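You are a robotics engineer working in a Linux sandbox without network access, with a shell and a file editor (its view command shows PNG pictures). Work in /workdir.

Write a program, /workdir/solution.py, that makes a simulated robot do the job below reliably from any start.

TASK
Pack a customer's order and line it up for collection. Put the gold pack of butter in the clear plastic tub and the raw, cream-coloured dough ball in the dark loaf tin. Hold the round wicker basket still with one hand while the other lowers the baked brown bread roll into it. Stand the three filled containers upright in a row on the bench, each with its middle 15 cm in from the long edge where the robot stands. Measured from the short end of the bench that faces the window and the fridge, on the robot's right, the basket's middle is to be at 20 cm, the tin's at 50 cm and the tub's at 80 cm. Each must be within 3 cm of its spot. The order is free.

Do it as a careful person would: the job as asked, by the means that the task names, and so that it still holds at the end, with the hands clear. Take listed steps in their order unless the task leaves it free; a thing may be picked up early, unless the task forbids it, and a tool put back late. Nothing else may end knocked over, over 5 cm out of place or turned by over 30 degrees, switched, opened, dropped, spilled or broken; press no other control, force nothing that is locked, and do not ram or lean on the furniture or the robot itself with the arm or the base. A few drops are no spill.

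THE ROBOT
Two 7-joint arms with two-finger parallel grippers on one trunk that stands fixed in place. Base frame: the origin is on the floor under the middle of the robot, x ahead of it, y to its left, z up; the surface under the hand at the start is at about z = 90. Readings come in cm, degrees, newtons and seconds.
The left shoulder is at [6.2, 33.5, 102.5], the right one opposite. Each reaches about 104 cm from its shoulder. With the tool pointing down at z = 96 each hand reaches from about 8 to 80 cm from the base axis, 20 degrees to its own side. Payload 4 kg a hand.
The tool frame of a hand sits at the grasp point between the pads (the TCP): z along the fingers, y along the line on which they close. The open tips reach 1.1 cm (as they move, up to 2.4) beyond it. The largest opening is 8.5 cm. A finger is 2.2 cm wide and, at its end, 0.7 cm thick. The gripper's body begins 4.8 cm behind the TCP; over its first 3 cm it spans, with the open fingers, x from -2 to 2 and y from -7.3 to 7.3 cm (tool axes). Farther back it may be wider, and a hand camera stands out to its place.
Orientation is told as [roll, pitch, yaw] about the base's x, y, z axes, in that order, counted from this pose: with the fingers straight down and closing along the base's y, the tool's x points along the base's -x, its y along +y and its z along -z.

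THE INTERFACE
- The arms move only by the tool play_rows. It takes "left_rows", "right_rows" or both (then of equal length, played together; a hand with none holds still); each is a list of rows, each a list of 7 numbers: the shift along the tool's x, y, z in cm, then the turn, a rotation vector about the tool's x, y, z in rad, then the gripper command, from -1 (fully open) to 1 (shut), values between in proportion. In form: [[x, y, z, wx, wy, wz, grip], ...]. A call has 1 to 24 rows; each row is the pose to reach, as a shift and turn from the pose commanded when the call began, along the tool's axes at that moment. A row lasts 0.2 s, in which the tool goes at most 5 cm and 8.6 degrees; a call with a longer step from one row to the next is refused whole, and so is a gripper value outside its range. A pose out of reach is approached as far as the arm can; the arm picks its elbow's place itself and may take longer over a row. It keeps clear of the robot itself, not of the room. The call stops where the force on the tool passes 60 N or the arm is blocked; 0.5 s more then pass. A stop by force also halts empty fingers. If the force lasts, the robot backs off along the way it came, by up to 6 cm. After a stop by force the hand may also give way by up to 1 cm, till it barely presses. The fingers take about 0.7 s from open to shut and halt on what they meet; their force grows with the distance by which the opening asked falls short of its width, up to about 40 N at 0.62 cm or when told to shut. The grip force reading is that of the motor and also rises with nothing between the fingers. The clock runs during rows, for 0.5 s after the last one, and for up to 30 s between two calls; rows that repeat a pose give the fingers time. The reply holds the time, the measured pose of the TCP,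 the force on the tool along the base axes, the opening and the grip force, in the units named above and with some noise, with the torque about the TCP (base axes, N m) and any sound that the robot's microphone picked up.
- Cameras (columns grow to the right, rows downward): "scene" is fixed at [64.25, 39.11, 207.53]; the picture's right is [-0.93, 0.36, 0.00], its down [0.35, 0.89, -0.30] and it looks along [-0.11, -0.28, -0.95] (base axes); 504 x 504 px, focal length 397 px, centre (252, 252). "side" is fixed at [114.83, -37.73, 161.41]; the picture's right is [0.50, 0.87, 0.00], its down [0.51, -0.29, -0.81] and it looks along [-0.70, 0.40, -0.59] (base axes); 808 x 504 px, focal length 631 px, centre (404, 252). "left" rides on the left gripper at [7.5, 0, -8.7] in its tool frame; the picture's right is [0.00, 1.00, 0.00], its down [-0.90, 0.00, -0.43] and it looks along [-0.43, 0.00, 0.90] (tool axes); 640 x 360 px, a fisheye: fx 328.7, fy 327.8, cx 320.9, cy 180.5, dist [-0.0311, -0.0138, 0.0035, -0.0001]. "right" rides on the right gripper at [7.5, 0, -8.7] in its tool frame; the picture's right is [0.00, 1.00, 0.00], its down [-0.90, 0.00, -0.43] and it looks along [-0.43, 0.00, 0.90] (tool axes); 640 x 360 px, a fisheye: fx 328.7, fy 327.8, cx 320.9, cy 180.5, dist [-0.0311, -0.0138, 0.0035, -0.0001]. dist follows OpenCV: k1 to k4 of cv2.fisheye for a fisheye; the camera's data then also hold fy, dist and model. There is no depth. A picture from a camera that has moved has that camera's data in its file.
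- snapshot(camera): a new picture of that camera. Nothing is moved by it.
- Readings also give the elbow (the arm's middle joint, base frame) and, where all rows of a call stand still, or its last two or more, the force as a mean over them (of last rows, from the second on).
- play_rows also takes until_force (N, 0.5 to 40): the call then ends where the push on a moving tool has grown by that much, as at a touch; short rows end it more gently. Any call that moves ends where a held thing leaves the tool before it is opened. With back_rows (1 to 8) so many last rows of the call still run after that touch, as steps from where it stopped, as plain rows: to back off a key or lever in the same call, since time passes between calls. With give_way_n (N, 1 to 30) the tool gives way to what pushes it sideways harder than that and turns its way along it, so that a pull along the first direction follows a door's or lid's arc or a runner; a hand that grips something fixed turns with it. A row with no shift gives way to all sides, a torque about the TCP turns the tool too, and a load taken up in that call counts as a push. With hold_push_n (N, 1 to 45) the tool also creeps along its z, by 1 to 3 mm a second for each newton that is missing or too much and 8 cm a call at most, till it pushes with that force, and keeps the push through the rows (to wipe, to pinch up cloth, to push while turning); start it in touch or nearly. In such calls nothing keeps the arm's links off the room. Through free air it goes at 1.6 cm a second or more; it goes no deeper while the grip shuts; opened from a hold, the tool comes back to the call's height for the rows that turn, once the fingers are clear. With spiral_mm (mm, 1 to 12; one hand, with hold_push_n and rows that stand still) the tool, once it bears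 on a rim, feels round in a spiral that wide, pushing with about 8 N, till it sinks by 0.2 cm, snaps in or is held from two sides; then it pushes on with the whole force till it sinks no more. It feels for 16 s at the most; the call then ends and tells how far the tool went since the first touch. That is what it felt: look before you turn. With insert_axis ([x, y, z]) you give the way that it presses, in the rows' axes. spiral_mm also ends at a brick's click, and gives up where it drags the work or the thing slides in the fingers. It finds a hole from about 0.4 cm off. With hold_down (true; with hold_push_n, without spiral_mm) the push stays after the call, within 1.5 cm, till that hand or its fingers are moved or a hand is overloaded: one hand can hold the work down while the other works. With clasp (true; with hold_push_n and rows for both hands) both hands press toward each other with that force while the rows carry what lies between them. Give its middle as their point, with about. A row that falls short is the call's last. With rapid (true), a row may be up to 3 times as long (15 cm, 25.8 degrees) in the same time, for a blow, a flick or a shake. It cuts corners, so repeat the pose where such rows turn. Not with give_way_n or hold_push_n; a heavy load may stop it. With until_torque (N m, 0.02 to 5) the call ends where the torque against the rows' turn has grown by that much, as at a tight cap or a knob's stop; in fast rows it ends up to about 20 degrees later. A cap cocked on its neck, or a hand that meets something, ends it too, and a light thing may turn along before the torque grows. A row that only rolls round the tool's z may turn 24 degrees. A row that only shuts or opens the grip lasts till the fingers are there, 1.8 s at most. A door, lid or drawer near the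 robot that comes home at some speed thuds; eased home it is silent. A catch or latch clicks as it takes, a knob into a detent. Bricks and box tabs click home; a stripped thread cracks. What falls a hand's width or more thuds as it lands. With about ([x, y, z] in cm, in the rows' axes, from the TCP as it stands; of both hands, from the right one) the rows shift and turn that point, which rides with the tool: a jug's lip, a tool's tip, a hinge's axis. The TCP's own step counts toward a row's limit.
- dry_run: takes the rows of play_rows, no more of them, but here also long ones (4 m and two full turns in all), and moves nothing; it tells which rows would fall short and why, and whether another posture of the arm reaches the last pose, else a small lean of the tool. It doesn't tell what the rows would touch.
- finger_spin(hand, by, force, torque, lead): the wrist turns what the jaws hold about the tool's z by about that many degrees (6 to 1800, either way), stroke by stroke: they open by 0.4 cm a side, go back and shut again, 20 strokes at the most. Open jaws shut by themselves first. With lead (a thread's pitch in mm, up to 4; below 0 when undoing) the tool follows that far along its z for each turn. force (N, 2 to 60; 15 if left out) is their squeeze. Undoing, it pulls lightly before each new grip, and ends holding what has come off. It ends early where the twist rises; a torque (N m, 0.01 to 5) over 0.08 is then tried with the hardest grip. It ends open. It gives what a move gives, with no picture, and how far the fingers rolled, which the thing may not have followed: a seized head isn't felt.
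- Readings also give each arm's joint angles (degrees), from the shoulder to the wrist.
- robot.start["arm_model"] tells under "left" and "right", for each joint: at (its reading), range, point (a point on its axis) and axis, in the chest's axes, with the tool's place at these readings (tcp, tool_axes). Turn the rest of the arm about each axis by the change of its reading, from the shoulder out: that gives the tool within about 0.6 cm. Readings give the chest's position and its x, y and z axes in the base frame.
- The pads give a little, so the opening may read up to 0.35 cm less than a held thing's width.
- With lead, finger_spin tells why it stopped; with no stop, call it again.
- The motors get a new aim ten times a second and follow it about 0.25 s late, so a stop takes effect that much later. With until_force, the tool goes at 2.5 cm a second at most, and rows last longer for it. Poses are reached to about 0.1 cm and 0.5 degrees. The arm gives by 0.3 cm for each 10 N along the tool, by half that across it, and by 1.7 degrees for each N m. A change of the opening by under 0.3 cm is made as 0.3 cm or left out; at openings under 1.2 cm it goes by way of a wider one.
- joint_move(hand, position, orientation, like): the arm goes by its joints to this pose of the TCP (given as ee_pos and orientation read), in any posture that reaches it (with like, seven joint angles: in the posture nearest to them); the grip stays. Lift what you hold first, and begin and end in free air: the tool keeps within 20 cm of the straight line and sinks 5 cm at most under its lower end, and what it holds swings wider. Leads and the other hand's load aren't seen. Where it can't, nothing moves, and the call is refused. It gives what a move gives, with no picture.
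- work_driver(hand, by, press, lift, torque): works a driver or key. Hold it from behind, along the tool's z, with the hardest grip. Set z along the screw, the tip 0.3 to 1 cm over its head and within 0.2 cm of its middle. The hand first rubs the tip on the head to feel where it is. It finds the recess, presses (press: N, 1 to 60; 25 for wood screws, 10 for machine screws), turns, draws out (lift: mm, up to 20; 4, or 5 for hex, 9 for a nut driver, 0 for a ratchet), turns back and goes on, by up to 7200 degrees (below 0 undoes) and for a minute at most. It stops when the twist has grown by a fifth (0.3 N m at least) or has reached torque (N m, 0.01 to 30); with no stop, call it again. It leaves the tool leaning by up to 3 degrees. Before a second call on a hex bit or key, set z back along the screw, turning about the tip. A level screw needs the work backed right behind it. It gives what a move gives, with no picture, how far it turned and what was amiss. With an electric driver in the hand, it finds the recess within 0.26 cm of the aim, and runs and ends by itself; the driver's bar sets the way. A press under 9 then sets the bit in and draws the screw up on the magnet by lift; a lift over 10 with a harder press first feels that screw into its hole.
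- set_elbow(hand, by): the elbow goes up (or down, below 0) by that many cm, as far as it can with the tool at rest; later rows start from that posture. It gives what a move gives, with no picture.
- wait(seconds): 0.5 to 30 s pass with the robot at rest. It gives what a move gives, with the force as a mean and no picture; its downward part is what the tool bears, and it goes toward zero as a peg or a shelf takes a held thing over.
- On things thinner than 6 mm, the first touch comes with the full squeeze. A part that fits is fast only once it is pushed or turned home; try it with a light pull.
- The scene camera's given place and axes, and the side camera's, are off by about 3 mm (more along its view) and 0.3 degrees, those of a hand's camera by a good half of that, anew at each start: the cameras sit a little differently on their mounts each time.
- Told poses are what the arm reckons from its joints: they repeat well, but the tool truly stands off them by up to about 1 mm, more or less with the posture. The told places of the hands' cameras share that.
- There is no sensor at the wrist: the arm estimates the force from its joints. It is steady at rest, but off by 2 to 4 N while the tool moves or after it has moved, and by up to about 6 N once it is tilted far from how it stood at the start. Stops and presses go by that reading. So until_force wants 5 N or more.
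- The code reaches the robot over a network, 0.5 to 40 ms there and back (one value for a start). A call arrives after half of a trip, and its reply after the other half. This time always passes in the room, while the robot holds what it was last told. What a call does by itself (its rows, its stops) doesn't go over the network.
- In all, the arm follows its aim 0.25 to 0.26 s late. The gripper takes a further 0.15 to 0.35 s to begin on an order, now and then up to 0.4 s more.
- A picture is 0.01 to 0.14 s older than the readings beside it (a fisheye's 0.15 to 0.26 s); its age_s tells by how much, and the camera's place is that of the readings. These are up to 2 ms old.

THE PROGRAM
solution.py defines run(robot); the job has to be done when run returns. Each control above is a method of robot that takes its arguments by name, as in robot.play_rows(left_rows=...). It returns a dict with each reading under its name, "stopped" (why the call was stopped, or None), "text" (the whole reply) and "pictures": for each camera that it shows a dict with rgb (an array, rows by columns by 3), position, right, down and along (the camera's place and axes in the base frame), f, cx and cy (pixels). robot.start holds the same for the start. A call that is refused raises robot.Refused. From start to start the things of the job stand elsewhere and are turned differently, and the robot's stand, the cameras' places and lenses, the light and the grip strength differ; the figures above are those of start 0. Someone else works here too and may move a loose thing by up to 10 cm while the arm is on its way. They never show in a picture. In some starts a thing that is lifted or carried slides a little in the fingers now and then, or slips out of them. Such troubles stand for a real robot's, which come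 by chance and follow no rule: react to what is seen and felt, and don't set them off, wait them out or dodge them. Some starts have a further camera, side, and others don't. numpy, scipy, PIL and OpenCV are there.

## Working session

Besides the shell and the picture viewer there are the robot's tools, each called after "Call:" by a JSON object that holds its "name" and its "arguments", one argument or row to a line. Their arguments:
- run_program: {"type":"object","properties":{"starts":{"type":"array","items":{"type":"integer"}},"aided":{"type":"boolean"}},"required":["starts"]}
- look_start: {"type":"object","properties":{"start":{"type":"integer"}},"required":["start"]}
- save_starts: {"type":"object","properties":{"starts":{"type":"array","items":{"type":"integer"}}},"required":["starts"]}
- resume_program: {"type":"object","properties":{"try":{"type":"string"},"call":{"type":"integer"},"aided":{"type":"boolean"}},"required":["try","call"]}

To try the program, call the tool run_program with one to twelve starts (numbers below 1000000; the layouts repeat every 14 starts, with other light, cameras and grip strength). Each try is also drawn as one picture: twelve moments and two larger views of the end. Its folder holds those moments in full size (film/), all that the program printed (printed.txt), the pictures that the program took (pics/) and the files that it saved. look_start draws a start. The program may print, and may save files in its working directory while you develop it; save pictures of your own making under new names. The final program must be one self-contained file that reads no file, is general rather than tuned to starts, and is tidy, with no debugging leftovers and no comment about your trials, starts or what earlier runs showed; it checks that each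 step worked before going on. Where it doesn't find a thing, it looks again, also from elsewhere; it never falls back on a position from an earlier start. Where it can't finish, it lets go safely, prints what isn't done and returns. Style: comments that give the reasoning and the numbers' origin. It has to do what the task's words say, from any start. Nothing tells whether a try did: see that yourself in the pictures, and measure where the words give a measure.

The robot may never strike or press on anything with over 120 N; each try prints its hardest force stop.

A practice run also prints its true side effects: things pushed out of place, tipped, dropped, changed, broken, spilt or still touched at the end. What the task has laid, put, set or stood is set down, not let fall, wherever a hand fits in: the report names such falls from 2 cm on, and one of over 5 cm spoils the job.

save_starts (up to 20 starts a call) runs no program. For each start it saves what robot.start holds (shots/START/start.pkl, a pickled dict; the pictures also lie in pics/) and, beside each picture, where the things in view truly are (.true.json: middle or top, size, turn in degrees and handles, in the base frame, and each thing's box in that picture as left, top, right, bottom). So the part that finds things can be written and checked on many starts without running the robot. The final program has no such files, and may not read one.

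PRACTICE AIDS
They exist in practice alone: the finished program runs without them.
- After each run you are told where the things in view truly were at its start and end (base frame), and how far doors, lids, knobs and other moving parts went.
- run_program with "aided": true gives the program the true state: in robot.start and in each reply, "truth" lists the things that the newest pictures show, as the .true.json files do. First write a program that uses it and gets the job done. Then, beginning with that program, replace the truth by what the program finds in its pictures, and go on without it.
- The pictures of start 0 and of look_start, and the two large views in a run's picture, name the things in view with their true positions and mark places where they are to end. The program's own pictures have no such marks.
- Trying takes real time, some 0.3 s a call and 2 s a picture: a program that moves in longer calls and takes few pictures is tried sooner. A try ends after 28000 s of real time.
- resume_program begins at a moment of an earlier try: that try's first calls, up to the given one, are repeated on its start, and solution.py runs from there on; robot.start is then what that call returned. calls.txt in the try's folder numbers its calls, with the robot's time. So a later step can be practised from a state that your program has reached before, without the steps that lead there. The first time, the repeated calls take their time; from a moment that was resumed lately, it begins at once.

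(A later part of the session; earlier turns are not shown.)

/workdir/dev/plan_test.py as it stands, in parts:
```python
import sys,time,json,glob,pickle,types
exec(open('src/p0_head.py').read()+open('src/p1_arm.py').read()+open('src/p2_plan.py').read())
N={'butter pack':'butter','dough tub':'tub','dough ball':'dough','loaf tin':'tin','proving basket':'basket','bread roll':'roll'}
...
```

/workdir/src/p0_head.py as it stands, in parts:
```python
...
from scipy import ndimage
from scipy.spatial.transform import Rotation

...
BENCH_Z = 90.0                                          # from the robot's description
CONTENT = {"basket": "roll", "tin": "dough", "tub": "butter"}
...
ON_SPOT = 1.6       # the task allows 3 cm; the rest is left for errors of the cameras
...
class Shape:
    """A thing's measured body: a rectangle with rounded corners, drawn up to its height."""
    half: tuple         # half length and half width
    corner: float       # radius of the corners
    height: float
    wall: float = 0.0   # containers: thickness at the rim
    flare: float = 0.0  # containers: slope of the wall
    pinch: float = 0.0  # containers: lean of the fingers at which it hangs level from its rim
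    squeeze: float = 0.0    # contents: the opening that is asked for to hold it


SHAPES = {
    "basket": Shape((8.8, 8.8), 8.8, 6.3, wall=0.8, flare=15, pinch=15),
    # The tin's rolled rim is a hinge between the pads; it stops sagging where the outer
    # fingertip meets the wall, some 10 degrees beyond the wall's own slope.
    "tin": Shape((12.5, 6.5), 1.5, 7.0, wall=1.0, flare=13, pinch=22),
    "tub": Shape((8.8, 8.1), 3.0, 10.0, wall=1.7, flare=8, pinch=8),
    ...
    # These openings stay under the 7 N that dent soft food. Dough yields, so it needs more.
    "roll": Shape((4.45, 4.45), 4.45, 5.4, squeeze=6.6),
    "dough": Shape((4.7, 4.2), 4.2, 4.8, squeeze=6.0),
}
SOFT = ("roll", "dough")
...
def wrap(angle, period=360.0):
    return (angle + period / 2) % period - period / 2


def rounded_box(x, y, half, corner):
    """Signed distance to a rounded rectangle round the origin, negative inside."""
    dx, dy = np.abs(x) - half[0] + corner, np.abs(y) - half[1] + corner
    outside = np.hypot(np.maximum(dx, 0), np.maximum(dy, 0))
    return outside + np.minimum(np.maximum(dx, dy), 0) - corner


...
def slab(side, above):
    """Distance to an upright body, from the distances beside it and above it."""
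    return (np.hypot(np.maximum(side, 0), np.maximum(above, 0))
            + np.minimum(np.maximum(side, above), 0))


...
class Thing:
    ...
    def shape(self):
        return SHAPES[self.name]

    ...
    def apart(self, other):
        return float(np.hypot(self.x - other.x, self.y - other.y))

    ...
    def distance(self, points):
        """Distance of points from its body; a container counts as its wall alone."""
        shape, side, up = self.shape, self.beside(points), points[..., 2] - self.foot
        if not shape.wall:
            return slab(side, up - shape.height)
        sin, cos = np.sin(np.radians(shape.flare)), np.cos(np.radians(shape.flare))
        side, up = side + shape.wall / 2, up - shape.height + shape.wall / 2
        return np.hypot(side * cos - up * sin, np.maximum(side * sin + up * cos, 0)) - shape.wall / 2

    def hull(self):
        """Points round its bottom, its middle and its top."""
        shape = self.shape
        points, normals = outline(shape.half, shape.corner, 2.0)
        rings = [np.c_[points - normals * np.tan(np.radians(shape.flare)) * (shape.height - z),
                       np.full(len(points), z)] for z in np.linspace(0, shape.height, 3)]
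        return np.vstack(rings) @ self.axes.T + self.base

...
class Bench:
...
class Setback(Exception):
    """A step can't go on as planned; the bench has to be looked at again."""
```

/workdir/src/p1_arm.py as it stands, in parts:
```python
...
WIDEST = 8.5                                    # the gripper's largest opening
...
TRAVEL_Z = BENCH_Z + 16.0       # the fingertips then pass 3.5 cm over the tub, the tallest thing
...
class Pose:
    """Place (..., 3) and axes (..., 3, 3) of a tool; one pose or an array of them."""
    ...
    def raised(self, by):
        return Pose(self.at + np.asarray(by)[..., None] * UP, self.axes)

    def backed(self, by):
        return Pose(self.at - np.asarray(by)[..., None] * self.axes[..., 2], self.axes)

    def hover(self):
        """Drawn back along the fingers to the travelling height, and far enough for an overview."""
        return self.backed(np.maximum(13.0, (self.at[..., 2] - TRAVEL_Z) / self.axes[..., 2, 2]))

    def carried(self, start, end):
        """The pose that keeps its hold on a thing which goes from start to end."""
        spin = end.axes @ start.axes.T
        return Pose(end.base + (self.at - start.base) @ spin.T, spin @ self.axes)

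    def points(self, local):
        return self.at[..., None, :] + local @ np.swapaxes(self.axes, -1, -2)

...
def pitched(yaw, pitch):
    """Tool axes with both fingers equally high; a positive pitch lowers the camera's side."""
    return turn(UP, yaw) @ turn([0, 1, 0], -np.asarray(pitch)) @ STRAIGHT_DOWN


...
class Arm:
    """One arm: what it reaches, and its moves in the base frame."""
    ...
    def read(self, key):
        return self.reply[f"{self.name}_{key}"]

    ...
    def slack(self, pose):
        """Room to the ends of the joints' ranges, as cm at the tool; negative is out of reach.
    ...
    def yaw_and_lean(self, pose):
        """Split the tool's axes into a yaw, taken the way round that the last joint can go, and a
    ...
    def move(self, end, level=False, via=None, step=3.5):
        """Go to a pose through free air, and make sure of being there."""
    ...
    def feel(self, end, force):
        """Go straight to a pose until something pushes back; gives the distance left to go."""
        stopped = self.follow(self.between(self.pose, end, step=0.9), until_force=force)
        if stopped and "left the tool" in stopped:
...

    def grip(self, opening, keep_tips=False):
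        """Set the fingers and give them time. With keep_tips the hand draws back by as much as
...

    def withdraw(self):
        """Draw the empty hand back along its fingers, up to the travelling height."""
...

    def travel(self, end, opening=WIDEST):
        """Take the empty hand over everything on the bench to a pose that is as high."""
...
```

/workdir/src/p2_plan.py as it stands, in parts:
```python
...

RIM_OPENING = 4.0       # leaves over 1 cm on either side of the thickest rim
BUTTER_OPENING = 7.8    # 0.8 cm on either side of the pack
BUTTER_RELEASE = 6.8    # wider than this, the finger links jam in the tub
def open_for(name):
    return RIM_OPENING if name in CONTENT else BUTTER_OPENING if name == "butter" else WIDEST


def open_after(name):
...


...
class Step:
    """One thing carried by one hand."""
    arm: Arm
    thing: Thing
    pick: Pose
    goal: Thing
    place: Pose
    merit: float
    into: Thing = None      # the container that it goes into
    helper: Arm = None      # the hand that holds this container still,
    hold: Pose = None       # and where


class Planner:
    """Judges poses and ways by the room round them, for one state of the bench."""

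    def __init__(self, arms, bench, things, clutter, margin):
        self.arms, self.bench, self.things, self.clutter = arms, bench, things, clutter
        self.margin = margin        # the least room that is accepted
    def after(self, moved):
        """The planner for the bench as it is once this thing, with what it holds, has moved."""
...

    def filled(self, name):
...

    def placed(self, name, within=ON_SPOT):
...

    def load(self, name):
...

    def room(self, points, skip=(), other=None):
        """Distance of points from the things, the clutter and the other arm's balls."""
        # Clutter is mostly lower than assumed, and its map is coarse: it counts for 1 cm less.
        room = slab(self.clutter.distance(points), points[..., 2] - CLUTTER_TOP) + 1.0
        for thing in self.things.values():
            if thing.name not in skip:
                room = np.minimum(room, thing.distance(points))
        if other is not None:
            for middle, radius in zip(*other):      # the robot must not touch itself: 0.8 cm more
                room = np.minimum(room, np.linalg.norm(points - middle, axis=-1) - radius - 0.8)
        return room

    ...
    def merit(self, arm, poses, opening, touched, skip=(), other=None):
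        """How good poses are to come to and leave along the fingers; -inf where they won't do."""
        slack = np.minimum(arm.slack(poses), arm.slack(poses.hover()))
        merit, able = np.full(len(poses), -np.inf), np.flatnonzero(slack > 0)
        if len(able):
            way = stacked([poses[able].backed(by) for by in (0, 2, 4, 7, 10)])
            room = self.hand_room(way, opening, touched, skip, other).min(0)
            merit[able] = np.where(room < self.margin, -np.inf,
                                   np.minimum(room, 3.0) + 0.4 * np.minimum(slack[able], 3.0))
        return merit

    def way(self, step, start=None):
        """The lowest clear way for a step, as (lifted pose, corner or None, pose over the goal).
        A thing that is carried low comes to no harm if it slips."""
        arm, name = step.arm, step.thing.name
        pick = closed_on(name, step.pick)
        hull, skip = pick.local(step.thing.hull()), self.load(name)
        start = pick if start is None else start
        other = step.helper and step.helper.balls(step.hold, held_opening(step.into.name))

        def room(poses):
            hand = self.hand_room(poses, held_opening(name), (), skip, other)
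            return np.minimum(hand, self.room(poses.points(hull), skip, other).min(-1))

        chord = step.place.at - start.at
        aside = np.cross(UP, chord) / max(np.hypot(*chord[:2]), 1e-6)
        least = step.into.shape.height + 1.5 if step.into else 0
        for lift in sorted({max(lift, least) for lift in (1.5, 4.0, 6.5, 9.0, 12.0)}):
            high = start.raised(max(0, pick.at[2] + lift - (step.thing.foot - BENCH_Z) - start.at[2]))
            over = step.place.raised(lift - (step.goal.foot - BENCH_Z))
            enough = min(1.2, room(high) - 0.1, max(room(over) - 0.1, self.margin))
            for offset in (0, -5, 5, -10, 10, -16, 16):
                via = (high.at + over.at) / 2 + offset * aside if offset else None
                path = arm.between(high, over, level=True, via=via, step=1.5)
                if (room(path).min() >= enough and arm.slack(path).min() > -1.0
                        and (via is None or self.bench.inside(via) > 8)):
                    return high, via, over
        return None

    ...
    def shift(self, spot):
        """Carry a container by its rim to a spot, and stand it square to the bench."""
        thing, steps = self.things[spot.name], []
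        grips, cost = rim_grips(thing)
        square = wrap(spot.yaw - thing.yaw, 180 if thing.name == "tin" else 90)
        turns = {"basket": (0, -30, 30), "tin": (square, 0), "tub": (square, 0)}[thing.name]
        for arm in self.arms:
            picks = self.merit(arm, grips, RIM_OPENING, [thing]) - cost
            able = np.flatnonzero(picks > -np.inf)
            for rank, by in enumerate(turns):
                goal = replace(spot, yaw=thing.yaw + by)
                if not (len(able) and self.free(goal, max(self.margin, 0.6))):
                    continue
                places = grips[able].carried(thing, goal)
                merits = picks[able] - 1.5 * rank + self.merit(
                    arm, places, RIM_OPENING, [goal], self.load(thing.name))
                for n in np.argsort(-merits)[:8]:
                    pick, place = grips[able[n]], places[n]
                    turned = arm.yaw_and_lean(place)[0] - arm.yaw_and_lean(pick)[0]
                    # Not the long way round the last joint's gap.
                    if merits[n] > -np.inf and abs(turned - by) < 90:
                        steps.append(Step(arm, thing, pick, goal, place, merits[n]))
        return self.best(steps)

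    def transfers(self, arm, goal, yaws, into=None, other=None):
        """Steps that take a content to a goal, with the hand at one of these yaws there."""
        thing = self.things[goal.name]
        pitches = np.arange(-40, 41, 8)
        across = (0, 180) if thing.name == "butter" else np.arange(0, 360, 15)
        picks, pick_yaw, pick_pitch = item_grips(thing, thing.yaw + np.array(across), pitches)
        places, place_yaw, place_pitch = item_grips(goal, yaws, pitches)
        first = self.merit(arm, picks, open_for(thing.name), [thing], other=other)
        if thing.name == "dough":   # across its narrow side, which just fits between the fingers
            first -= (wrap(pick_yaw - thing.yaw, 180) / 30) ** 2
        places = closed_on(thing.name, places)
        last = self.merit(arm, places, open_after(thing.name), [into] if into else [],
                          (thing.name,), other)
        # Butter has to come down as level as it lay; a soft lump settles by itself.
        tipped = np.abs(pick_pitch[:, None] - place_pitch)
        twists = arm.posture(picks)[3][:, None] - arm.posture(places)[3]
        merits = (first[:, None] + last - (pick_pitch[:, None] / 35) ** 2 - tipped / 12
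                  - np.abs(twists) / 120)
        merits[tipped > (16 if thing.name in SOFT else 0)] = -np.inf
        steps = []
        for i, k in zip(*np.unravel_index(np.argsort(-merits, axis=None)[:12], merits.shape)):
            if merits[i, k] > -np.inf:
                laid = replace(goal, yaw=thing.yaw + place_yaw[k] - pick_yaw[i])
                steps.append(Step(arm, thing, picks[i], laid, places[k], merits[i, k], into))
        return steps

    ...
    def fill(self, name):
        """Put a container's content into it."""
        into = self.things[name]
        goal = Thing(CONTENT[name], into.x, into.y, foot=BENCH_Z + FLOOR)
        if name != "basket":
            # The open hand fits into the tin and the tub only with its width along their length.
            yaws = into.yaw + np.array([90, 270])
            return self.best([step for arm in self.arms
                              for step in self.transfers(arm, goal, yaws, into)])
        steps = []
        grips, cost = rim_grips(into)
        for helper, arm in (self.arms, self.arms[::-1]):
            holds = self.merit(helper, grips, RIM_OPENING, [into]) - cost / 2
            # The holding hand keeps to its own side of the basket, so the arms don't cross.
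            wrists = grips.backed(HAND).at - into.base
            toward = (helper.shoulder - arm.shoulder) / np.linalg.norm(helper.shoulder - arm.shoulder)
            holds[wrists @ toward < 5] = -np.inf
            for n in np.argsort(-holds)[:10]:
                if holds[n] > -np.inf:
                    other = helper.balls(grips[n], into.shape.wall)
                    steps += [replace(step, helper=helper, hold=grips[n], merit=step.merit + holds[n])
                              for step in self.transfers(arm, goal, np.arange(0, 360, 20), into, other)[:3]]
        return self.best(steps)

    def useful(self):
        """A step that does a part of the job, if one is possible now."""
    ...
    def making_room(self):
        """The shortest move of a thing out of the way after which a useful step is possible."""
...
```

```bash
cd /workdir; python3 - <<'EOF'
import re
p='src/p0_head.py'; s=open(p).read()
s=s.replace("from scipy.spatial.transform import Rotation","from scipy.spatial.distance import cdist\nfrom scipy.spatial.transform import Rotation")
s=s.replace("""    squeeze: float = 0.0    # contents: the opening that is asked for to hold it
""","""    squeeze: float = 0.0    # contents: the opening that is asked for to hold it
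    dome: float = 0.0       # contents: radius by which the upper edge is rounded
""")
s=s.replace("5.4, squeeze=6.6)","5.4, squeeze=6.6, dome=3.0)").replace("4.8, squeeze=6.0)","4.8, squeeze=6.0, dome=2.5)")
s=s.replace("return slab(side, up - shape.height)","return slab(side + shape.dome, up - shape.height + shape.dome) - shape.dome")
s=s.replace("""        rings = [np.c_[points - normals * np.tan(np.radians(shape.flare)) * (shape.height - z),
                       np.full(len(points), z)] for z in np.linspace(0, shape.height, 3)]
""","""        taper = np.tan(np.radians(shape.flare)) * shape.height
        rings = [np.c_[points - inset * normals, np.full(len(points), part * shape.height)]
                 for part, inset in ((0, taper), (0.5, taper / 2), (1, shape.dome * 0.7))]
""")
open(p,'w').write(s)
p='src/p2_plan.py'; s=open(p).read()
s=s.replace("""            for middle, radius in zip(*other):      # the robot must not touch itself: 0.8 cm more
                room = np.minimum(room, np.linalg.norm(points - middle, axis=-1) - radius - 0.8)
""","""            gaps = cdist(points.reshape(-1, 3), other[0]) - other[1]
            room = np.minimum(room, gaps.min(-1).reshape(room.shape) - 0.8)     # extra care
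""")
s=s.replace("""            over = step.place.raised(lift - (step.goal.foot - BENCH_Z))
""","""            over = step.place.raised(lift - (step.goal.foot - BENCH_Z))
            if step.helper:     # come down on a slant, from the side away from the holding hand
                over = Pose(over.at + 0.25 * (step.into.base - step.hold.at) * [1, 1, 0], over.axes)
""")
s=s.replace("""        chord = step.place.at - start.at
""","""        chord = step.place.at - start.at
        reach_only = None
""") if False else s
open(p,'w').write(s)
EOF
python3 dev/plan_test.py 0 1 2 3 4 5 6 7 8 9 10 11 12 13 | sed -e 's/ lift / ^/' -e 's/\[1.0\] //'
```

```text
0 True
  l roll>basket (40 -31 y270 l24)>(57 -23 y280 l24) m9.7 hold(56 -31 y-190 l15) ^8.4 via 0.7s
  l tin (52 3 y180 l22)>(40 5 y180 l22) m8.4 ^1.5 0.0s
  l tub (56 32 y89 l8)>(33 29 y90 l8) m8.4 ^1.5 0.0s
  l dough>tin (73 -8 y156 l24)>(40 -1 y90 l24) m6.4 ^9.2 0.0s
  l butter>tub (47 60 y167 l0)>(40 29 y180 l0) m6.1 ^11.5 0.0s
  r basket (51 -28 y-230 l15)>(34 -36 y-230 l15) m6.2 ^1.5 [0.3] 0.2s
1 True
  r roll>basket (37 -34 y-285 l24)>(55 -34 y-260 l24) m9.6 hold(52 -26 y205 l33) ^8.4 via 0.6s
  l tin (47 -4 y180 l22)>(40 -5 y180 l22) m8.4 ^1.5 0.0s
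  l tub (56 20 y106 l8)>(33 19 y90 l8) m8.4 ^1.5 0.0s
  r dough>tin (73 -18 y-204 l16)>(40 -11 y-270 l16) m6.6 ^9.3 0.0s
  l butter>tub (43 51 y264 l0)>(40 19 y180 l0) m6.8 ^11.5 0.0s
  r basket (50 -27 y-139 l15)>(34 -35 y-139 l15) m6.2 ^1.5 [0.3] 0.2s
2 True
  r roll>basket (42 -31 y-300 l24)>(61 -31 y-280 l24) m9.6 hold(63 -23 y168 l33) ^8.4 0.6s
  r tin (57 -8 y-180 l22)>(50 -12 y-180 l22) m8.4 ^1.5 0.0s
  r dough>tin (83 -13 y-189 l24)>(50 -6 y-90 l24) m5.1 ^9.2 0.0s
  l butter>tub (53 35 y190 l8)>(65 17 y168 l8) m6.6 ^11.5 0.0s
  l tub (58 18 y78 l8)>(43 24 y90 l8) m8.3 ^1.5 0.0s
  r basket (61 -39 y-176 l15)>(51 -44 y-176 l15) m6.2 ^1.5 [0.3] 0.2s
3 True
  r roll>basket (38 -34 y-300 l24)>(61 -21 y-260 l24) m9.7 hold(53 -17 y246 l15) ^8.4 via 0.5s
  l tin (52 3 y180 l22)>(45 0 y180 l22) m8.4 ^1.5 0.0s
  r dough>tin (78 -13 y-189 l24)>(45 -6 y-90 l24) m5.8 ^9.2 0.0s
  l butter>tub (42 19 y111 l0)>(64 32 y178 l0) m6.7 ^11.5 0.0s
  l tub (57 32 y88 l8)>(38 24 y90 l8) m8.3 ^1.5 0.0s
  r basket (59 -29 y-194 l15)>(43 -44 y-194 l15) m6.2 ^1.5 [0.3] 0.2s
4 True
  r roll>basket (36 -40 y-300 l24)>(57 -25 y-260 l24) m9.7 hold(50 -21 y57 l15) ^8.4 via 0.5s
  l tin (55 5 y180 l22)>(45 0 y180 l22) m8.4 ^1.5 0.0s
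  r dough>tin (78 -13 y-204 l24)>(45 -6 y-90 l24) m5.9 ^9.2 0.0s
  l butter>tub (45 35 y135 l0)>(66 26 y86 l0) m6.1 ^11.5 0.0s
  l tub (58 27 y266 l8)>(37 24 y270 l8) m8.4 ^1.5 0.0s
  r basket (49 -23 y-283 l15)>(37 -34 y-283 l15) m6.2 ^1.5 [0.3] 0.2s
5 True
  r roll>basket (40 -47 y-345 l24)>(62 -32 y-300 l24) m9.6 hold(64 -23 y170 l33) ^8.4 0.5s
  l tin (54 6 y180 l22)>(50 -5 y180 l22) m8.4 ^1.5 0.0s
  l tub (64 27 y67 l8)>(43 19 y90 l8) m8.4 ^1.5 0.0s
  r dough>tin (83 -18 y-189 l24)>(50 -11 y-90 l24) m5.7 ^9.2 0.0s
  l butter>tub (46 49 y174 l0)>(50 19 y180 l0) m6.7 ^11.5 0.0s
  r basket (56 -36 y-234 l15)>(43 -46 y-234 l15) m6.2 ^1.5 [0.3] 0.2s
6 True
  r roll>basket (37 -41 y-330 l16)>(65 -39 y-300 l16) m9.1 hold(67 -31 y-11 l42) ^8.4 0.4s
  l tin (56 -2 y180 l22)>(45 0 y180 l22) m8.4 ^1.5 0.0s
  r dough>tin (78 -13 y-204 l24)>(45 -6 y-90 l24) m5.8 ^9.2 0.0s
  l butter>tub (43 29 y318 l24)>(67 22 y270 l24) m6.3 ^11.5 0.0s
  l tub (59 22 y270 l8)>(37 24 y270 l8) m8.4 ^1.5 0.0s
  r basket (58 -44 y-236 l15)>(38 -41 y-236 l15) m6.2 ^1.5 [0.3] 0.2s
7 True
  r basket (59 -45 y-88 l15)>(42 -41 y-88 l15) m8.4 ^1.5 0.7s
  r roll>basket (41 -28 y-90 l16)>(50 -41 y-140 l16) m8.4 hold(42 -44 y107 l42) ^8.4 via 0.6s
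  l tin (58 -7 y180 l22)>(50 -5 y180 l22) m8.4 ^1.5 0.0s
  r dough>tin (83 -18 y-189 l24)>(50 -11 y-90 l24) m5.7 ^9.2 0.0s
  ROOM l tub (64 17 y90 l8)>(61 23 y90 l8) m8.4 ^1.5 0.1s
  l butter>tub (55 11 y161 l16)>(68 23 y90 l16) m3.9 ^11.5 0.0s
  l tub (61 23 y270 l8)>(42 19 y270 l8) m8.4 ^1.5 0.0s
8 True
  r roll>basket (37 -25 y-285 l24)>(55 -18 y-260 l24) m9.7 hold(48 -14 y245 l15) ^8.4 via 0.6s
  l tub (54 22 y270 l8)>(32 24 y270 l8) m8.4 ^1.5 0.0s
  l butter>tub (64 35 y179 l0)>(40 24 y90 l0) m6.5 ^11.5 0.0s
  r basket (50 -25 y-215 l15)>(35 -43 y-215 l15) m6.2 ^1.5 [0.3] 0.7s
  r tin (45 -5 y-180 l22)>(40 -12 y-180 l22) m8.4 ^1.5 0.0s
  r dough>tin (73 -13 y-24 l16)>(40 -6 y-90 l16) m6.3 ^9.3 0.0s
9 True
  r roll>basket (40 -32 y-285 l24)>(61 -28 y-260 l24) m9.6 hold(54 -24 y56 l33) ^8.4 via 0.5s
  l tin (57 -1 y180 l22)>(45 -5 y180 l22) m8.4 ^1.5 0.0s
  l tub (60 24 y81 l8)>(38 19 y90 l8) m8.4 ^1.5 0.0s
  r dough>tin (78 -18 y-204 l24)>(45 -11 y-270 l24) m6.4 ^9.2 0.0s
  l butter>tub (64 41 y144 l0)>(45 19 y180 l0) m6.6 ^11.5 0.0s
  r basket (54 -24 y-300 l15)>(38 -37 y-300 l15) m6.2 ^1.5 [0.3] 0.2s
10 True
  r roll>basket (36 -32 y-285 l24)>(57 -28 y-260 l24) m9.6 hold(51 -23 y48 l21) ^8.4 via 0.5s
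  l tin (48 -1 y180 l22)>(40 0 y180 l22) m8.4 ^1.5 0.0s
  r dough>tin (73 -13 y-24 l16)>(40 -6 y-90 l16) m6.3 ^9.3 0.0s
  l butter>tub (31 16 y57 l0)>(64 30 y46 l0) m6.7 ^11.5 0.0s
  l tub (58 36 y226 l8)>(32 24 y270 l8) m8.4 ^1.5 0.0s
  r basket (51 -33 y-230 l15)>(34 -41 y-230 l15) m6.2 ^1.5 [0.3] 0.2s
11 True
  r roll>basket (32 -26 y-270 l24)>(55 -28 y-260 l24) m9.6 hold(50 -21 y217 l15) ^8.4 via 0.6s
  l tin (51 -0 y180 l22)>(40 0 y180 l22) m8.4 ^1.5 0.0s
  r dough>tin (73 -13 y-24 l16)>(40 -6 y-90 l16) m6.3 ^9.3 0.0s
  l butter>tub (31 17 y248 l8)>(66 30 y220 l8) m6.5 ^11.5 0.0s
  l tub (61 37 y220 l8)>(40 32 y180 l8) m8.4 ^1.5 0.0s
  r basket (48 -23 y-123 l15)>(33 -31 y-123 l15) m6.2 ^1.5 [0.3] 0.2s
12 True
  l roll>basket (50 -9 y270 l24)>(55 -28 y280 l32) m8.3 hold(49 -35 y-224 l15) ^9.6 0.7s
  l tin (46 10 y180 l22)>(40 5 y180 l22) m8.4 ^1.5 0.0s
  l dough>tin (73 -8 y156 l24)>(40 -1 y90 l24) m6.4 ^9.2 0.0s
  l butter>tub (33 25 y81 l0)>(62 27 y90 l0) m7.1 ^11.5 0.0s
  l tub (54 27 y270 l8)>(32 29 y270 l8) m8.4 ^1.5 0.0s
  r basket (55 -37 y-184 l15)>(39 -39 y-184 l15) m6.2 ^1.5 [0.3] 0.2s
13 True
  l roll>basket (38 -37 y105 l32)>(60 -37 y120 l40) m7.7 hold(57 -45 y-202 l15) ^9.5 via 0.4s
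  l tin (57 -12 y180 l22)>(45 0 y180 l22) m8.4 ^1.5 0.0s
  r dough>tin (78 -13 y-204 l24)>(45 -6 y-90 l24) m5.8 ^9.2 0.0s
  l butter>tub (52 28 y293 l32)>(67 22 y270 l32) m5.3 ^11.5 0.0s
  l tub (59 22 y270 l8)>(37 24 y270 l8) m8.4 ^1.5 0.0s
  r basket (60 -46 y-182 l15)>(45 -44 y-182 l15) m6.2 ^1.5 [0.3] 0.2s
```

```bash
cd /workdir; python3 - <<'EOF'
p='src/p2_plan.py'; s=open(p).read()
s=s.replace("""RIM_OPENING = 4.0       # leaves over 1 cm on either side of the thickest rim
""","""RIM_GAP = 1.15          # between the open pads and a rim
""")
s=s.replace("""    return RIM_OPENING if name in CONTENT else BUTTER_OPENING if name == "butter" else WIDEST
""","""    if name in CONTENT:
        return SHAPES[name].wall + 2 * RIM_GAP
    return BUTTER_OPENING if name == "butter" else WIDEST
""")
s=s.replace("self.merit(arm, grips, RIM_OPENING, [thing])","self.merit(arm, grips, open_for(thing.name), [thing])")
s=s.replace("arm, places, RIM_OPENING, [goal], self.load(thing.name))","arm, places, open_for(thing.name), [goal], self.load(thing.name))")
s=s.replace("self.merit(helper, grips, RIM_OPENING, [into])","self.merit(helper, grips, open_for(name), [into])")
s=s.replace("""            merit[able] = np.where(room < self.margin, -np.inf,
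                                   np.minimum(room, 3.0) + 0.4 * np.minimum(slack[able], 3.0))
""","""            crossing = np.maximum(0, -arm.side * poses.at[able, 1])     # into the other arm's half
            merit[able] = np.where(room < self.margin, -np.inf, np.minimum(room, 3.0)
                                   + 0.4 * np.minimum(slack[able], 3.0) - crossing / 40)
""")
s=s.replace("""        pitches = np.arange(-40, 41, 8)
""","""        # The tub has no room for a hand that leans much.
        pitches = np.arange(-16, 17, 8) if into and into.name == "tub" else np.arange(-40, 41, 8)
""")
open(p,'w').write(s)
EOF
cat > src/p4_job.py <<'EOF'
# ------------------------------------------------------------------------------------------------
# Doing the job
# ------------------------------------------------------------------------------------------------

MOST_ROUNDS = 30    # the job takes six to eight steps when nothing goes wrong
TOUCH = 8.0         # twice the error of the force reading


class Job:
    def __init__(self, robot):
        self.arms = (Arm(robot, "left"), Arm(robot, "right"))
        self.sight = Sight(robot, self.arms)

    def planner(self, margin=0.3):
        sight = self.sight
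        return Planner(self.arms, sight.bench, sight.things, sight.clutter, margin)

    def undone(self, within=ON_SPOT):
        planner = self.planner()
        return ([f"the {CONTENT[name]} is not in the {name}" for name in CONTENT if not planner.filled(name)]
                + [f"the {name} is not on its spot" for name in CONTENT if not planner.placed(name, within)])

    def next_step(self):
        for margin in (1.0, 0.3):       # a tight fit only where nothing else is left
            planner = self.planner(margin)
            step = planner.useful() or planner.making_room()
            if step:
                return step
        return None

    def rest(self):
        for arm in self.arms:
            arm.withdraw()
        for arm in self.arms:
            if np.linalg.norm(arm.pose.at - arm.rest.at) > 2:
                arm.travel(arm.rest)

    def aimed(self, arm, thing, pose):
        """Look at a thing from where the hand is; gives it and the pose, both corrected."""
        seen = self.sight.inspect(arm, thing)
        if seen is None:
            raise Setback(f"the {thing.name} is not where it was")
        if seen.apart(thing) > 2.0 or abs(seen.yaw - thing.yaw) > 12:
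            raise Setback(f"the {thing.name} stands otherwise than was planned for")
        return seen, pose.carried(thing, seen)

    def take(self, arm, thing, pose):
        """Come down on a thing and close the fingers on it."""
        name = thing.name
        arm.travel(pose.hover(), open_for(name))
        thing, pose = self.aimed(arm, thing, pose)
        arm.move(pose.backed(6.0), step=2.0)
        thing, pose = self.aimed(arm, thing, pose)
        if arm.feel(pose, TOUCH) > 0.7:
            raise Setback(f"the hand met something on its way to the {name}")
        opening = arm.grip(0.0 if name in CONTENT else thing.shape.squeeze, keep_tips=name in SOFT)
        if name not in SOFT:    # a soft thing doesn't stop the fingers; it is checked once lifted
            width = thing.shape.wall or 2 * thing.shape.half[1]
            if not width - 0.45 < opening < width + 0.6:
                raise Setback(f"the fingers closed to {opening} cm, not on the {name}")
        return thing, pose

    def let_go(self, arm, name):
        arm.grip(open_after(name))
        arm.withdraw()

    def set_down(self, arm, name, place):
        """Lower what is held until it stands; False if it meets something too high for that."""
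        if name in SOFT:
            # It creeps down in the grip by about 0.5 cm, and a firm touch would dent it.
            return arm.feel(place.raised(0.4), 6.0) < 2.0
        return arm.feel(place.raised(-0.25), TOUCH) < 1.6

    def carry(self, step):
        arm, name = step.arm, step.thing.name
        if step.into:
            looker, pose = (step.helper, step.hold) if step.helper else (arm, step.place)
            if step.helper:
                into, hold = self.take(looker, step.into, pose)
            else:
                looker.travel(pose.hover())
                into, hold = self.aimed(looker, step.into, pose)[0], None
            step = step.following(into, hold)
        thing, pick = self.take(arm, step.thing, step.pick)
        step = replace(step, thing=thing, pick=pick)
        way = self.planner().way(step)
        if way is None:
            raise Setback(f"there is no way for the {name}")
        high, via, over = way
        arm.move(high, step=1.5)
        if name not in CONTENT and not self.sight.in_hand(arm, name):
            raise Setback(f"the {name} didn't come along")
        arm.move(over, level=True, via=via, step=2.5)
        if step.into and not step.helper:
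            into, over = self.aimed(arm, step.into, over)
            step = step.following(into, None)
            arm.move(over, step=1.5)
        if not self.set_down(arm, name, step.place):
            raise Setback(f"the {name} met something on its way down")
        self.let_go(arm, name)
        arm.move(step.place.hover())
        self.sight.expect(self.planner().after(step.goal).things)
        self.sight.inspect(arm, step.goal)
        if step.helper:
            self.let_go(step.helper, step.into.name)

    def run(self):
        self.sight.survey()
        for _ in range(MOST_ROUNDS):
            self.rest()
            self.sight.update()
            if not self.undone():
                break
            step = self.next_step()
            if step is None:
                break
            try:
                self.carry(step)
            except Setback as reason:
                print(f"Trying anew: {reason}.")
                for arm in self.arms:
                    if arm.pose.at[2] < TRAVEL_Z - 1 or arm.asked < WIDEST:
                        arm.grip(max(arm.asked, open_after(step.thing.name if arm is step.arm else "basket")))
        self.rest()
        for what in self.undone(3.0):
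            print(f"Not done: {what}.")


def run(robot):
    Job(robot).run()
EOF
python3 - <<'EOF'
p='/workdir/src/p2_plan.py'; s=open(p).read()
s=s.replace("""    hold: Pose = None       # and where

""","""    hold: Pose = None       # and where

    def following(self, into, hold):
        \"\"\"The same step for the container as it has been seen since.\"\"\"
        goal = replace(self.goal, x=into.x, y=into.y, yaw=self.goal.yaw + into.yaw - self.into.yaw)
        return replace(self, into=into, hold=hold, goal=goal, place=self.place.carried(self.into, into))

""")
open(p,'w').write(s)
EOF
cat > dev/stub.py <<'EOF'
import pickle
N={'butter pack':'butter','dough tub':'tub','dough ball':'dough','loaf tin':'tin','proving basket':'basket','bread roll':'roll'}
def true_things(L):
    T={}
    for t in L:
        if t['name'] in N:
            n=N[t['name']]; yaw=t.get('yaw',0)
            if n=='dough':
                c=np.array(t['corners']); a,b=c[0]-c[2],c[1]-c[3]; v=a if np.linalg.norm(a)>np.linalg.norm(b) else b; yaw=np.degrees(np.arctan2(v[1],v[0]))
            T[n]=Thing(n,t['centre'][0],t['centre'][1],float(yaw))
    return T
class TrueClutter:
    def __init__(s,b): s.b=b
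    def distance(s,p):
        q=p-s.b.corner; x,y=q[...,0],q[...,1]
        return np.min([rounded_box(x-70.2,y-33.2,(27.5,2),1.5),rounded_box(x-51.4,y-64.1,(7,5.5),1),rounded_box(x-20,y-100.7,(6,3.3),2),rounded_box(x-33,y-125,(4.5,4.5),4.5),rounded_box(x-53,y-107.8,(7,4.5),1)],axis=0)
class Sight:
    def __init__(s,robot,arms):
        s.robot=robot; s.arms=arms; s.things=true_things(robot.start['truth']); d=s.things['dough']
        s.bench=Bench(np.array([d.x-48.2,d.y-43.1,90.]),0.); s.clutter=TrueClutter(s.bench); s.n=0
    def snap(s,cam,tag,name=None):
        r=s.robot.snapshot(camera=cam); s.n+=1
        p=dict(r['pictures'][cam]); p['png']=cv2.imencode('.png',p.pop('rgb'))[1]
        pickle.dump(dict(pic=p,cam=cam,tag=tag,name=name,truth=r['truth'],bench=s.bench.corner,prior={k:(t.x,t.y,t.yaw) for k,t in s.things.items()},
            arms={a.name:(a.pose.at,a.pose.axes,a.read('opening'),a.read('elbow')) for a in s.arms}),open('d%03d.pkl'%s.n,'wb'))
        T=true_things(r['truth'])
        for k,t in T.items():
            if t.apart(s.things[k])>1.5 and tag!='held': print('   seen elsewhere',tag,k,round(t.x,1),round(t.y,1),round(t.yaw),'was',round(s.things[k].x,1),round(s.things[k].y,1),round(s.things[k].yaw))
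        return T
    def survey(s):
        for a in s.arms:
            for y,yaw in ((16,0),(34,25)):
                a.travel(Pose(np.array([40.,a.side*y,123.]),pitched(a.side*yaw,0))); s.snap(a.name,'survey')
            a.travel(a.rest)
    def update(s): s.things={**s.things,**s.snap('scene','update')}
    def inspect(s,arm,thing):
        t=s.snap(arm.name,'inspect',thing.name).get(thing.name)
        if t is None: return None
        t=replace(t,yaw=thing.yaw if t.name in('roll','basket') else thing.yaw+wrap(t.yaw-thing.yaw,180),foot=thing.foot); s.things={**s.things,t.name:t}; return t
    def in_hand(s,arm,name):
        t=s.snap(arm.name,'held',name)[name]; return np.hypot(t.x-arm.pose.at[0],t.y-arm.pose.at[1])<3
    def expect(s,things): s.things=things
EOF
cat > dev/log.py <<'EOF'
def _desc(st):
    f=lambda a,p:'(%.0f %.0f y%.0f l%.0f)'%(p.at[0],p.at[1],a.yaw_and_lean(p)[0],np.degrees(np.linalg.norm(a.yaw_and_lean(p)[1])))
    return '%s %s%s %s>%s m%.1f'%(st.arm.name[0],st.thing.name,'>'+st.into.name if st.into else '',f(st.arm,st.pick),f(st.arm,st.place),st.merit)+(' hold'+f(st.helper,st.hold) if st.helper else '')
_carry=Job.carry
def _c(s,step):
    print('STEP',_desc(step)); _carry(s,step)
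Job.carry=_c
_play=Arm.play
def _p(s,steps,**o):
    r=_play(s,steps,**o)
    print('  .',s.reply['time'],s.name[0],len(steps),s.read('ee_pos'),'F',s.read('wrist_force'),'o',s.read('opening'),s.read('finger_force'),'J',[round(j) for j in s.read('joint angles')],o or '',r or '',[(k,v) for k,v in s.reply.items() if 'sound' in k or 'heard' in k] or '')
    return r
Arm.play=_p
EOF
cat > dev/mk.sh <<'EOF'
cd /workdir
case $1 in
 stub) cat src/p0_head.py src/p1_arm.py src/p2_plan.py dev/stub.py src/p4_job.py dev/log.py > solution.py;;
 dev) cat src/p0_head.py src/p1_arm.py src/p3_sight.py src/p2_plan.py src/p4_job.py dev/log.py dev/rec.py > solution.py;;
 final) cat src/p0_head.py src/p1_arm.py src/p3_sight.py src/p2_plan.py src/p4_job.py > solution.py;;
esac
python3 -c "import ast;ast.parse(open('solution.py').read())"; wc -l solution.py
EOF
sh dev/mk.sh stub; python3 dev/plan_test.py 0 6 7 12 13 | sed -e 's/ lift / ^/' -e 's/\[1.0\] //' | grep -v 'tin ('
```

```text
884 solution.py
0 True
  r roll>basket (40 -31 y-285 l24)>(57 -23 y-260 l24) m9.2 hold(51 -18 y230 l15) ^8.4 via 0.5s
  r basket (51 -28 y-230 l15)>(34 -36 y-230 l15) m6.5 ^1.5 0.0s
  l tub (56 32 y89 l8)>(33 29 y90 l8) m8.4 ^1.5 0.0s
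  l butter>tub (47 60 y167 l0)>(40 29 y180 l0) m6.1 ^11.5 0.0s
6 True
  r roll>basket (37 -41 y-330 l16)>(65 -39 y-300 l16) m8.3 hold(67 -31 y-11 l42) ^8.4 0.4s
  r basket (56 -41 y-76 l15)>(37 -38 y-76 l15) m6.5 ^1.5 0.0s
  l butter>tub (43 29 y138 l16)>(67 22 y90 l16) m6.2 ^11.5 0.0s
  l tub (59 22 y270 l8)>(37 24 y270 l8) m8.4 ^1.5 0.0s
7 True
  r basket (59 -45 y-88 l15)>(42 -41 y-88 l15) m8.4 ^1.5 0.8s
  l roll>basket (41 -28 y-45 l32)>(50 -41 y-40 l40) m6.5 hold(52 -49 y-168 l15) ^9.5 0.7s
  ROOM l tub (64 17 y90 l8)>(61 23 y90 l8) m8.4 ^1.5 0.1s
  l butter>tub (55 11 y161 l16)>(68 23 y90 l16) m3.9 ^11.5 0.0s
  l tub (61 23 y270 l8)>(42 19 y270 l8) m8.4 ^1.5 0.0s
12 True
  l roll>basket (50 -9 y270 l24)>(55 -28 y280 l32) m7.4 hold(49 -35 y-224 l15) ^9.6 0.7s
  r basket (56 -20 y-184 l15)>(41 -23 y-184 l15) m6.5 ^1.5 0.1s
  l butter>tub (33 25 y81 l0)>(62 27 y90 l0) m7.1 ^11.5 0.0s
  l tub (54 27 y270 l8)>(32 29 y270 l8) m8.4 ^1.5 0.0s
13 True
  l roll>basket (38 -37 y105 l32)>(60 -37 y120 l40) m5.9 hold(57 -45 y-202 l15) ^9.5 via 0.4s
  r basket (60 -46 y-182 l15)>(45 -44 y-182 l15) m6.5 ^1.5 0.0s
  l butter>tub (52 28 y113 l16)>(67 22 y90 l16) m4.7 ^11.5 0.0s
  l tub (59 22 y270 l8)>(37 24 y270 l8) m8.4 ^1.5 0.0s
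```

Call:
{"name": "run_program", "arguments": {
  "starts": [1],
  "aided": true
}}

```text
start 1: the program ran to its end; ended at 218 s after 127 calls; force stops 0; side effects: none; picture: runs/009_start1/film.png
truly, at the start (base frame, cm): butter pack middle [42.6, 50.6, 92.0], turned 84.0 degrees; dough tub middle [62.5, 22.4, 95.0], turned 106.0 degrees; bench top top [91.0, 43.0, 90.0], turned 180.0 degrees; dough ball middle [73.2, -17.9, 92.1]; loaf tin middle [46.9, -9.8, 93.5], turned 180.0 degrees; proving basket middle [55.3, -33.4, 93.2], turned 91.0 degrees; bread roll middle [36.6, -34.2, 92.3]; bowl scraper middle [45.0, 39.7, 90.2], turned 180.0 degrees
truly, at the end (base frame, cm): butter pack middle [40.0, 18.9, 92.4], turned 0.0 degrees; dough tub middle [40.0, 19.0, 95.0], turned 90.0 degrees; bench top top [91.0, 43.0, 90.0], turned 180.0 degrees; dough ball middle [40.1, -11.2, 92.7]; loaf tin middle [40.0, -11.2, 93.5], turned 180.0 degrees; proving basket middle [40.0, -41.0, 93.2], turned 94.0 degrees; bread roll middle [39.8, -41.2, 92.9]; bowl scraper middle [45.0, 39.7, 90.2], turned 180.0 degrees
 . 162.4 r 6 [72.99, -17.83, 101.14] F [0.6, 1.3, -2.5] o 6.08 1.8 J [12, 48, -16, 43, 24, 79, -48]   
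  . 165.9 r 14 [39.97, -10.98, 100.99] F [1.6, -0.8, -2.5] o 6.08 1.9 J [36, 23, -8, 87, 15, 82, -138]   
   seen elsewhere inspect dough 40.1 -11.3 -121 was 73.2 -17.9 -9
  . 166.8 r 1 [40.05, -10.98, 101.1] F [1.0, -0.7, -3.0] o 6.08 1.3 J [36, 23, -8, 86, 15, 82, -138]   
  . 170.3 r 9 [40.04, -10.98, 93.74] F [2.4, 0.8, -0.9] o 6.08 2.1 J [37, 27, -7, 95, 16, 70, -140] {'until_force': 6.0}  
  . 172.6 r 6 [40.04, -10.98, 93.74] F [2.4, 0.1, 0.7] o 8.51 0.1 J [37, 27, -7, 95, 16, 70, -140]   
  . 174.5 r 7 [40.0, -7.51, 106.03] F [0.5, -0.2, -1.2] o 8.51 0.0 J [40, 24, -7, 75, 14, 92, -138]   
  . 175.2 r 1 [40.03, -7.32, 105.94] F [2.2, -0.6, -0.5] o 8.51 0.0 J [40, 24, -7, 75, 14, 92, -138]   
  . 180.6 r 24 [33.28, -27.13, 116.41] F [1.1, -0.3, -0.6] o 8.51 0.0 J [6, -4, -10, 88, 5, 96, 50]   
  . 183.5 r 12 [29.95, -36.94, 121.56] F [1.4, -0.1, -0.8] o 8.51 0.1 J [5, -9, 11, 83, 2, 106, 152]   
STEP l butter>tub (43 51 y264 l0)>(40 19 y180 l0) m6.8
  . 188.4 l 21 [40.07, 19.04, 107.56] F [0.7, 0.1, 0.2] o 8.48 0.1 J [26, 8, 4, 92, 0, 80, -22]   
  . 191.5 l 13 [42.53, 50.67, 106.8] F [0.4, -0.5, -0.5] o 7.81 0.1 J [-3, 14, 30, 88, -7, 80, -50]   
  . 192.9 l 4 [42.68, 50.65, 99.87] F [-1.6, 0.4, -0.9] o 7.81 0.0 J [-2, 17, 31, 97, -10, 68, -48]   
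  . 195.8 l 7 [42.68, 50.52, 93.88] F [0.1, 1.0, -0.3] o 7.81 0.1 J [-3, 21, 30, 104, -12, 58, -46] {'until_force': 8.0}  
  . 197.9 l 6 [42.66, 50.52, 93.91] F [-0.4, 0.9, -0.3] o 6.21 13.8 J [-3, 21, 30, 104, -12, 58, -46]   
  . 200.0 l 8 [42.56, 50.61, 105.44] F [-0.9, 1.6, -4.1] o 6.21 13.9 J [-2, 14, 32, 90, -8, 78, -50]   
  . 203.3 l 13 [40.16, 19.0, 105.39] F [-0.6, 1.5, -2.8] o 6.21 13.4 J [25, 9, 3, 96, -1, 76, -22]   
   seen elsewhere inspect butter 40.2 19.0 0 was 42.6 50.6 84
  . 204.1 l 1 [40.06, 19.06, 105.4] F [-0.8, 1.7, -2.8] o 6.21 13.3 J [25, 9, 4, 96, -1, 76, -22]   
  . 209.0 l 13 [39.97, 18.94, 94.37] F [1.3, 1.7, -2.2] o 6.21 13.6 J [24, 15, 3, 110, -1, 56, -21] {'until_force': 8.0}  
  . 211.1 l 6 [39.96, 18.95, 94.38] F [0.2, 2.0, 0.0] o 6.88 0.0 J [24, 15, 3, 110, -1, 56, -21]   
  . 212.8 l 6 [39.91, 19.0, 106.03] F [-0.4, 1.0, -1.8] o 6.88 0.0 J [24, 8, 3, 95, 0, 77, -22]   
  . 213.5 l 1 [40.0, 18.97, 107.55] F [-0.9, 1.9, -1.7] o 6.88 0.1 J [24, 8, 3, 92, 0, 80, -22]   
  . 218.3 l 21 [29.98, 36.91, 121.5] F [-0.7, 1.2, -0.7] o 8.51 0.0 J [20, -10, 23, 83, 4, 106, 148]
```

```bash
cd /workdir; grep -v '^  \.' runs/007_start1/printed.txt | cut -c1-200
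```

```text
grep: runs/007_start1/printed.txt: No such file or directory
```

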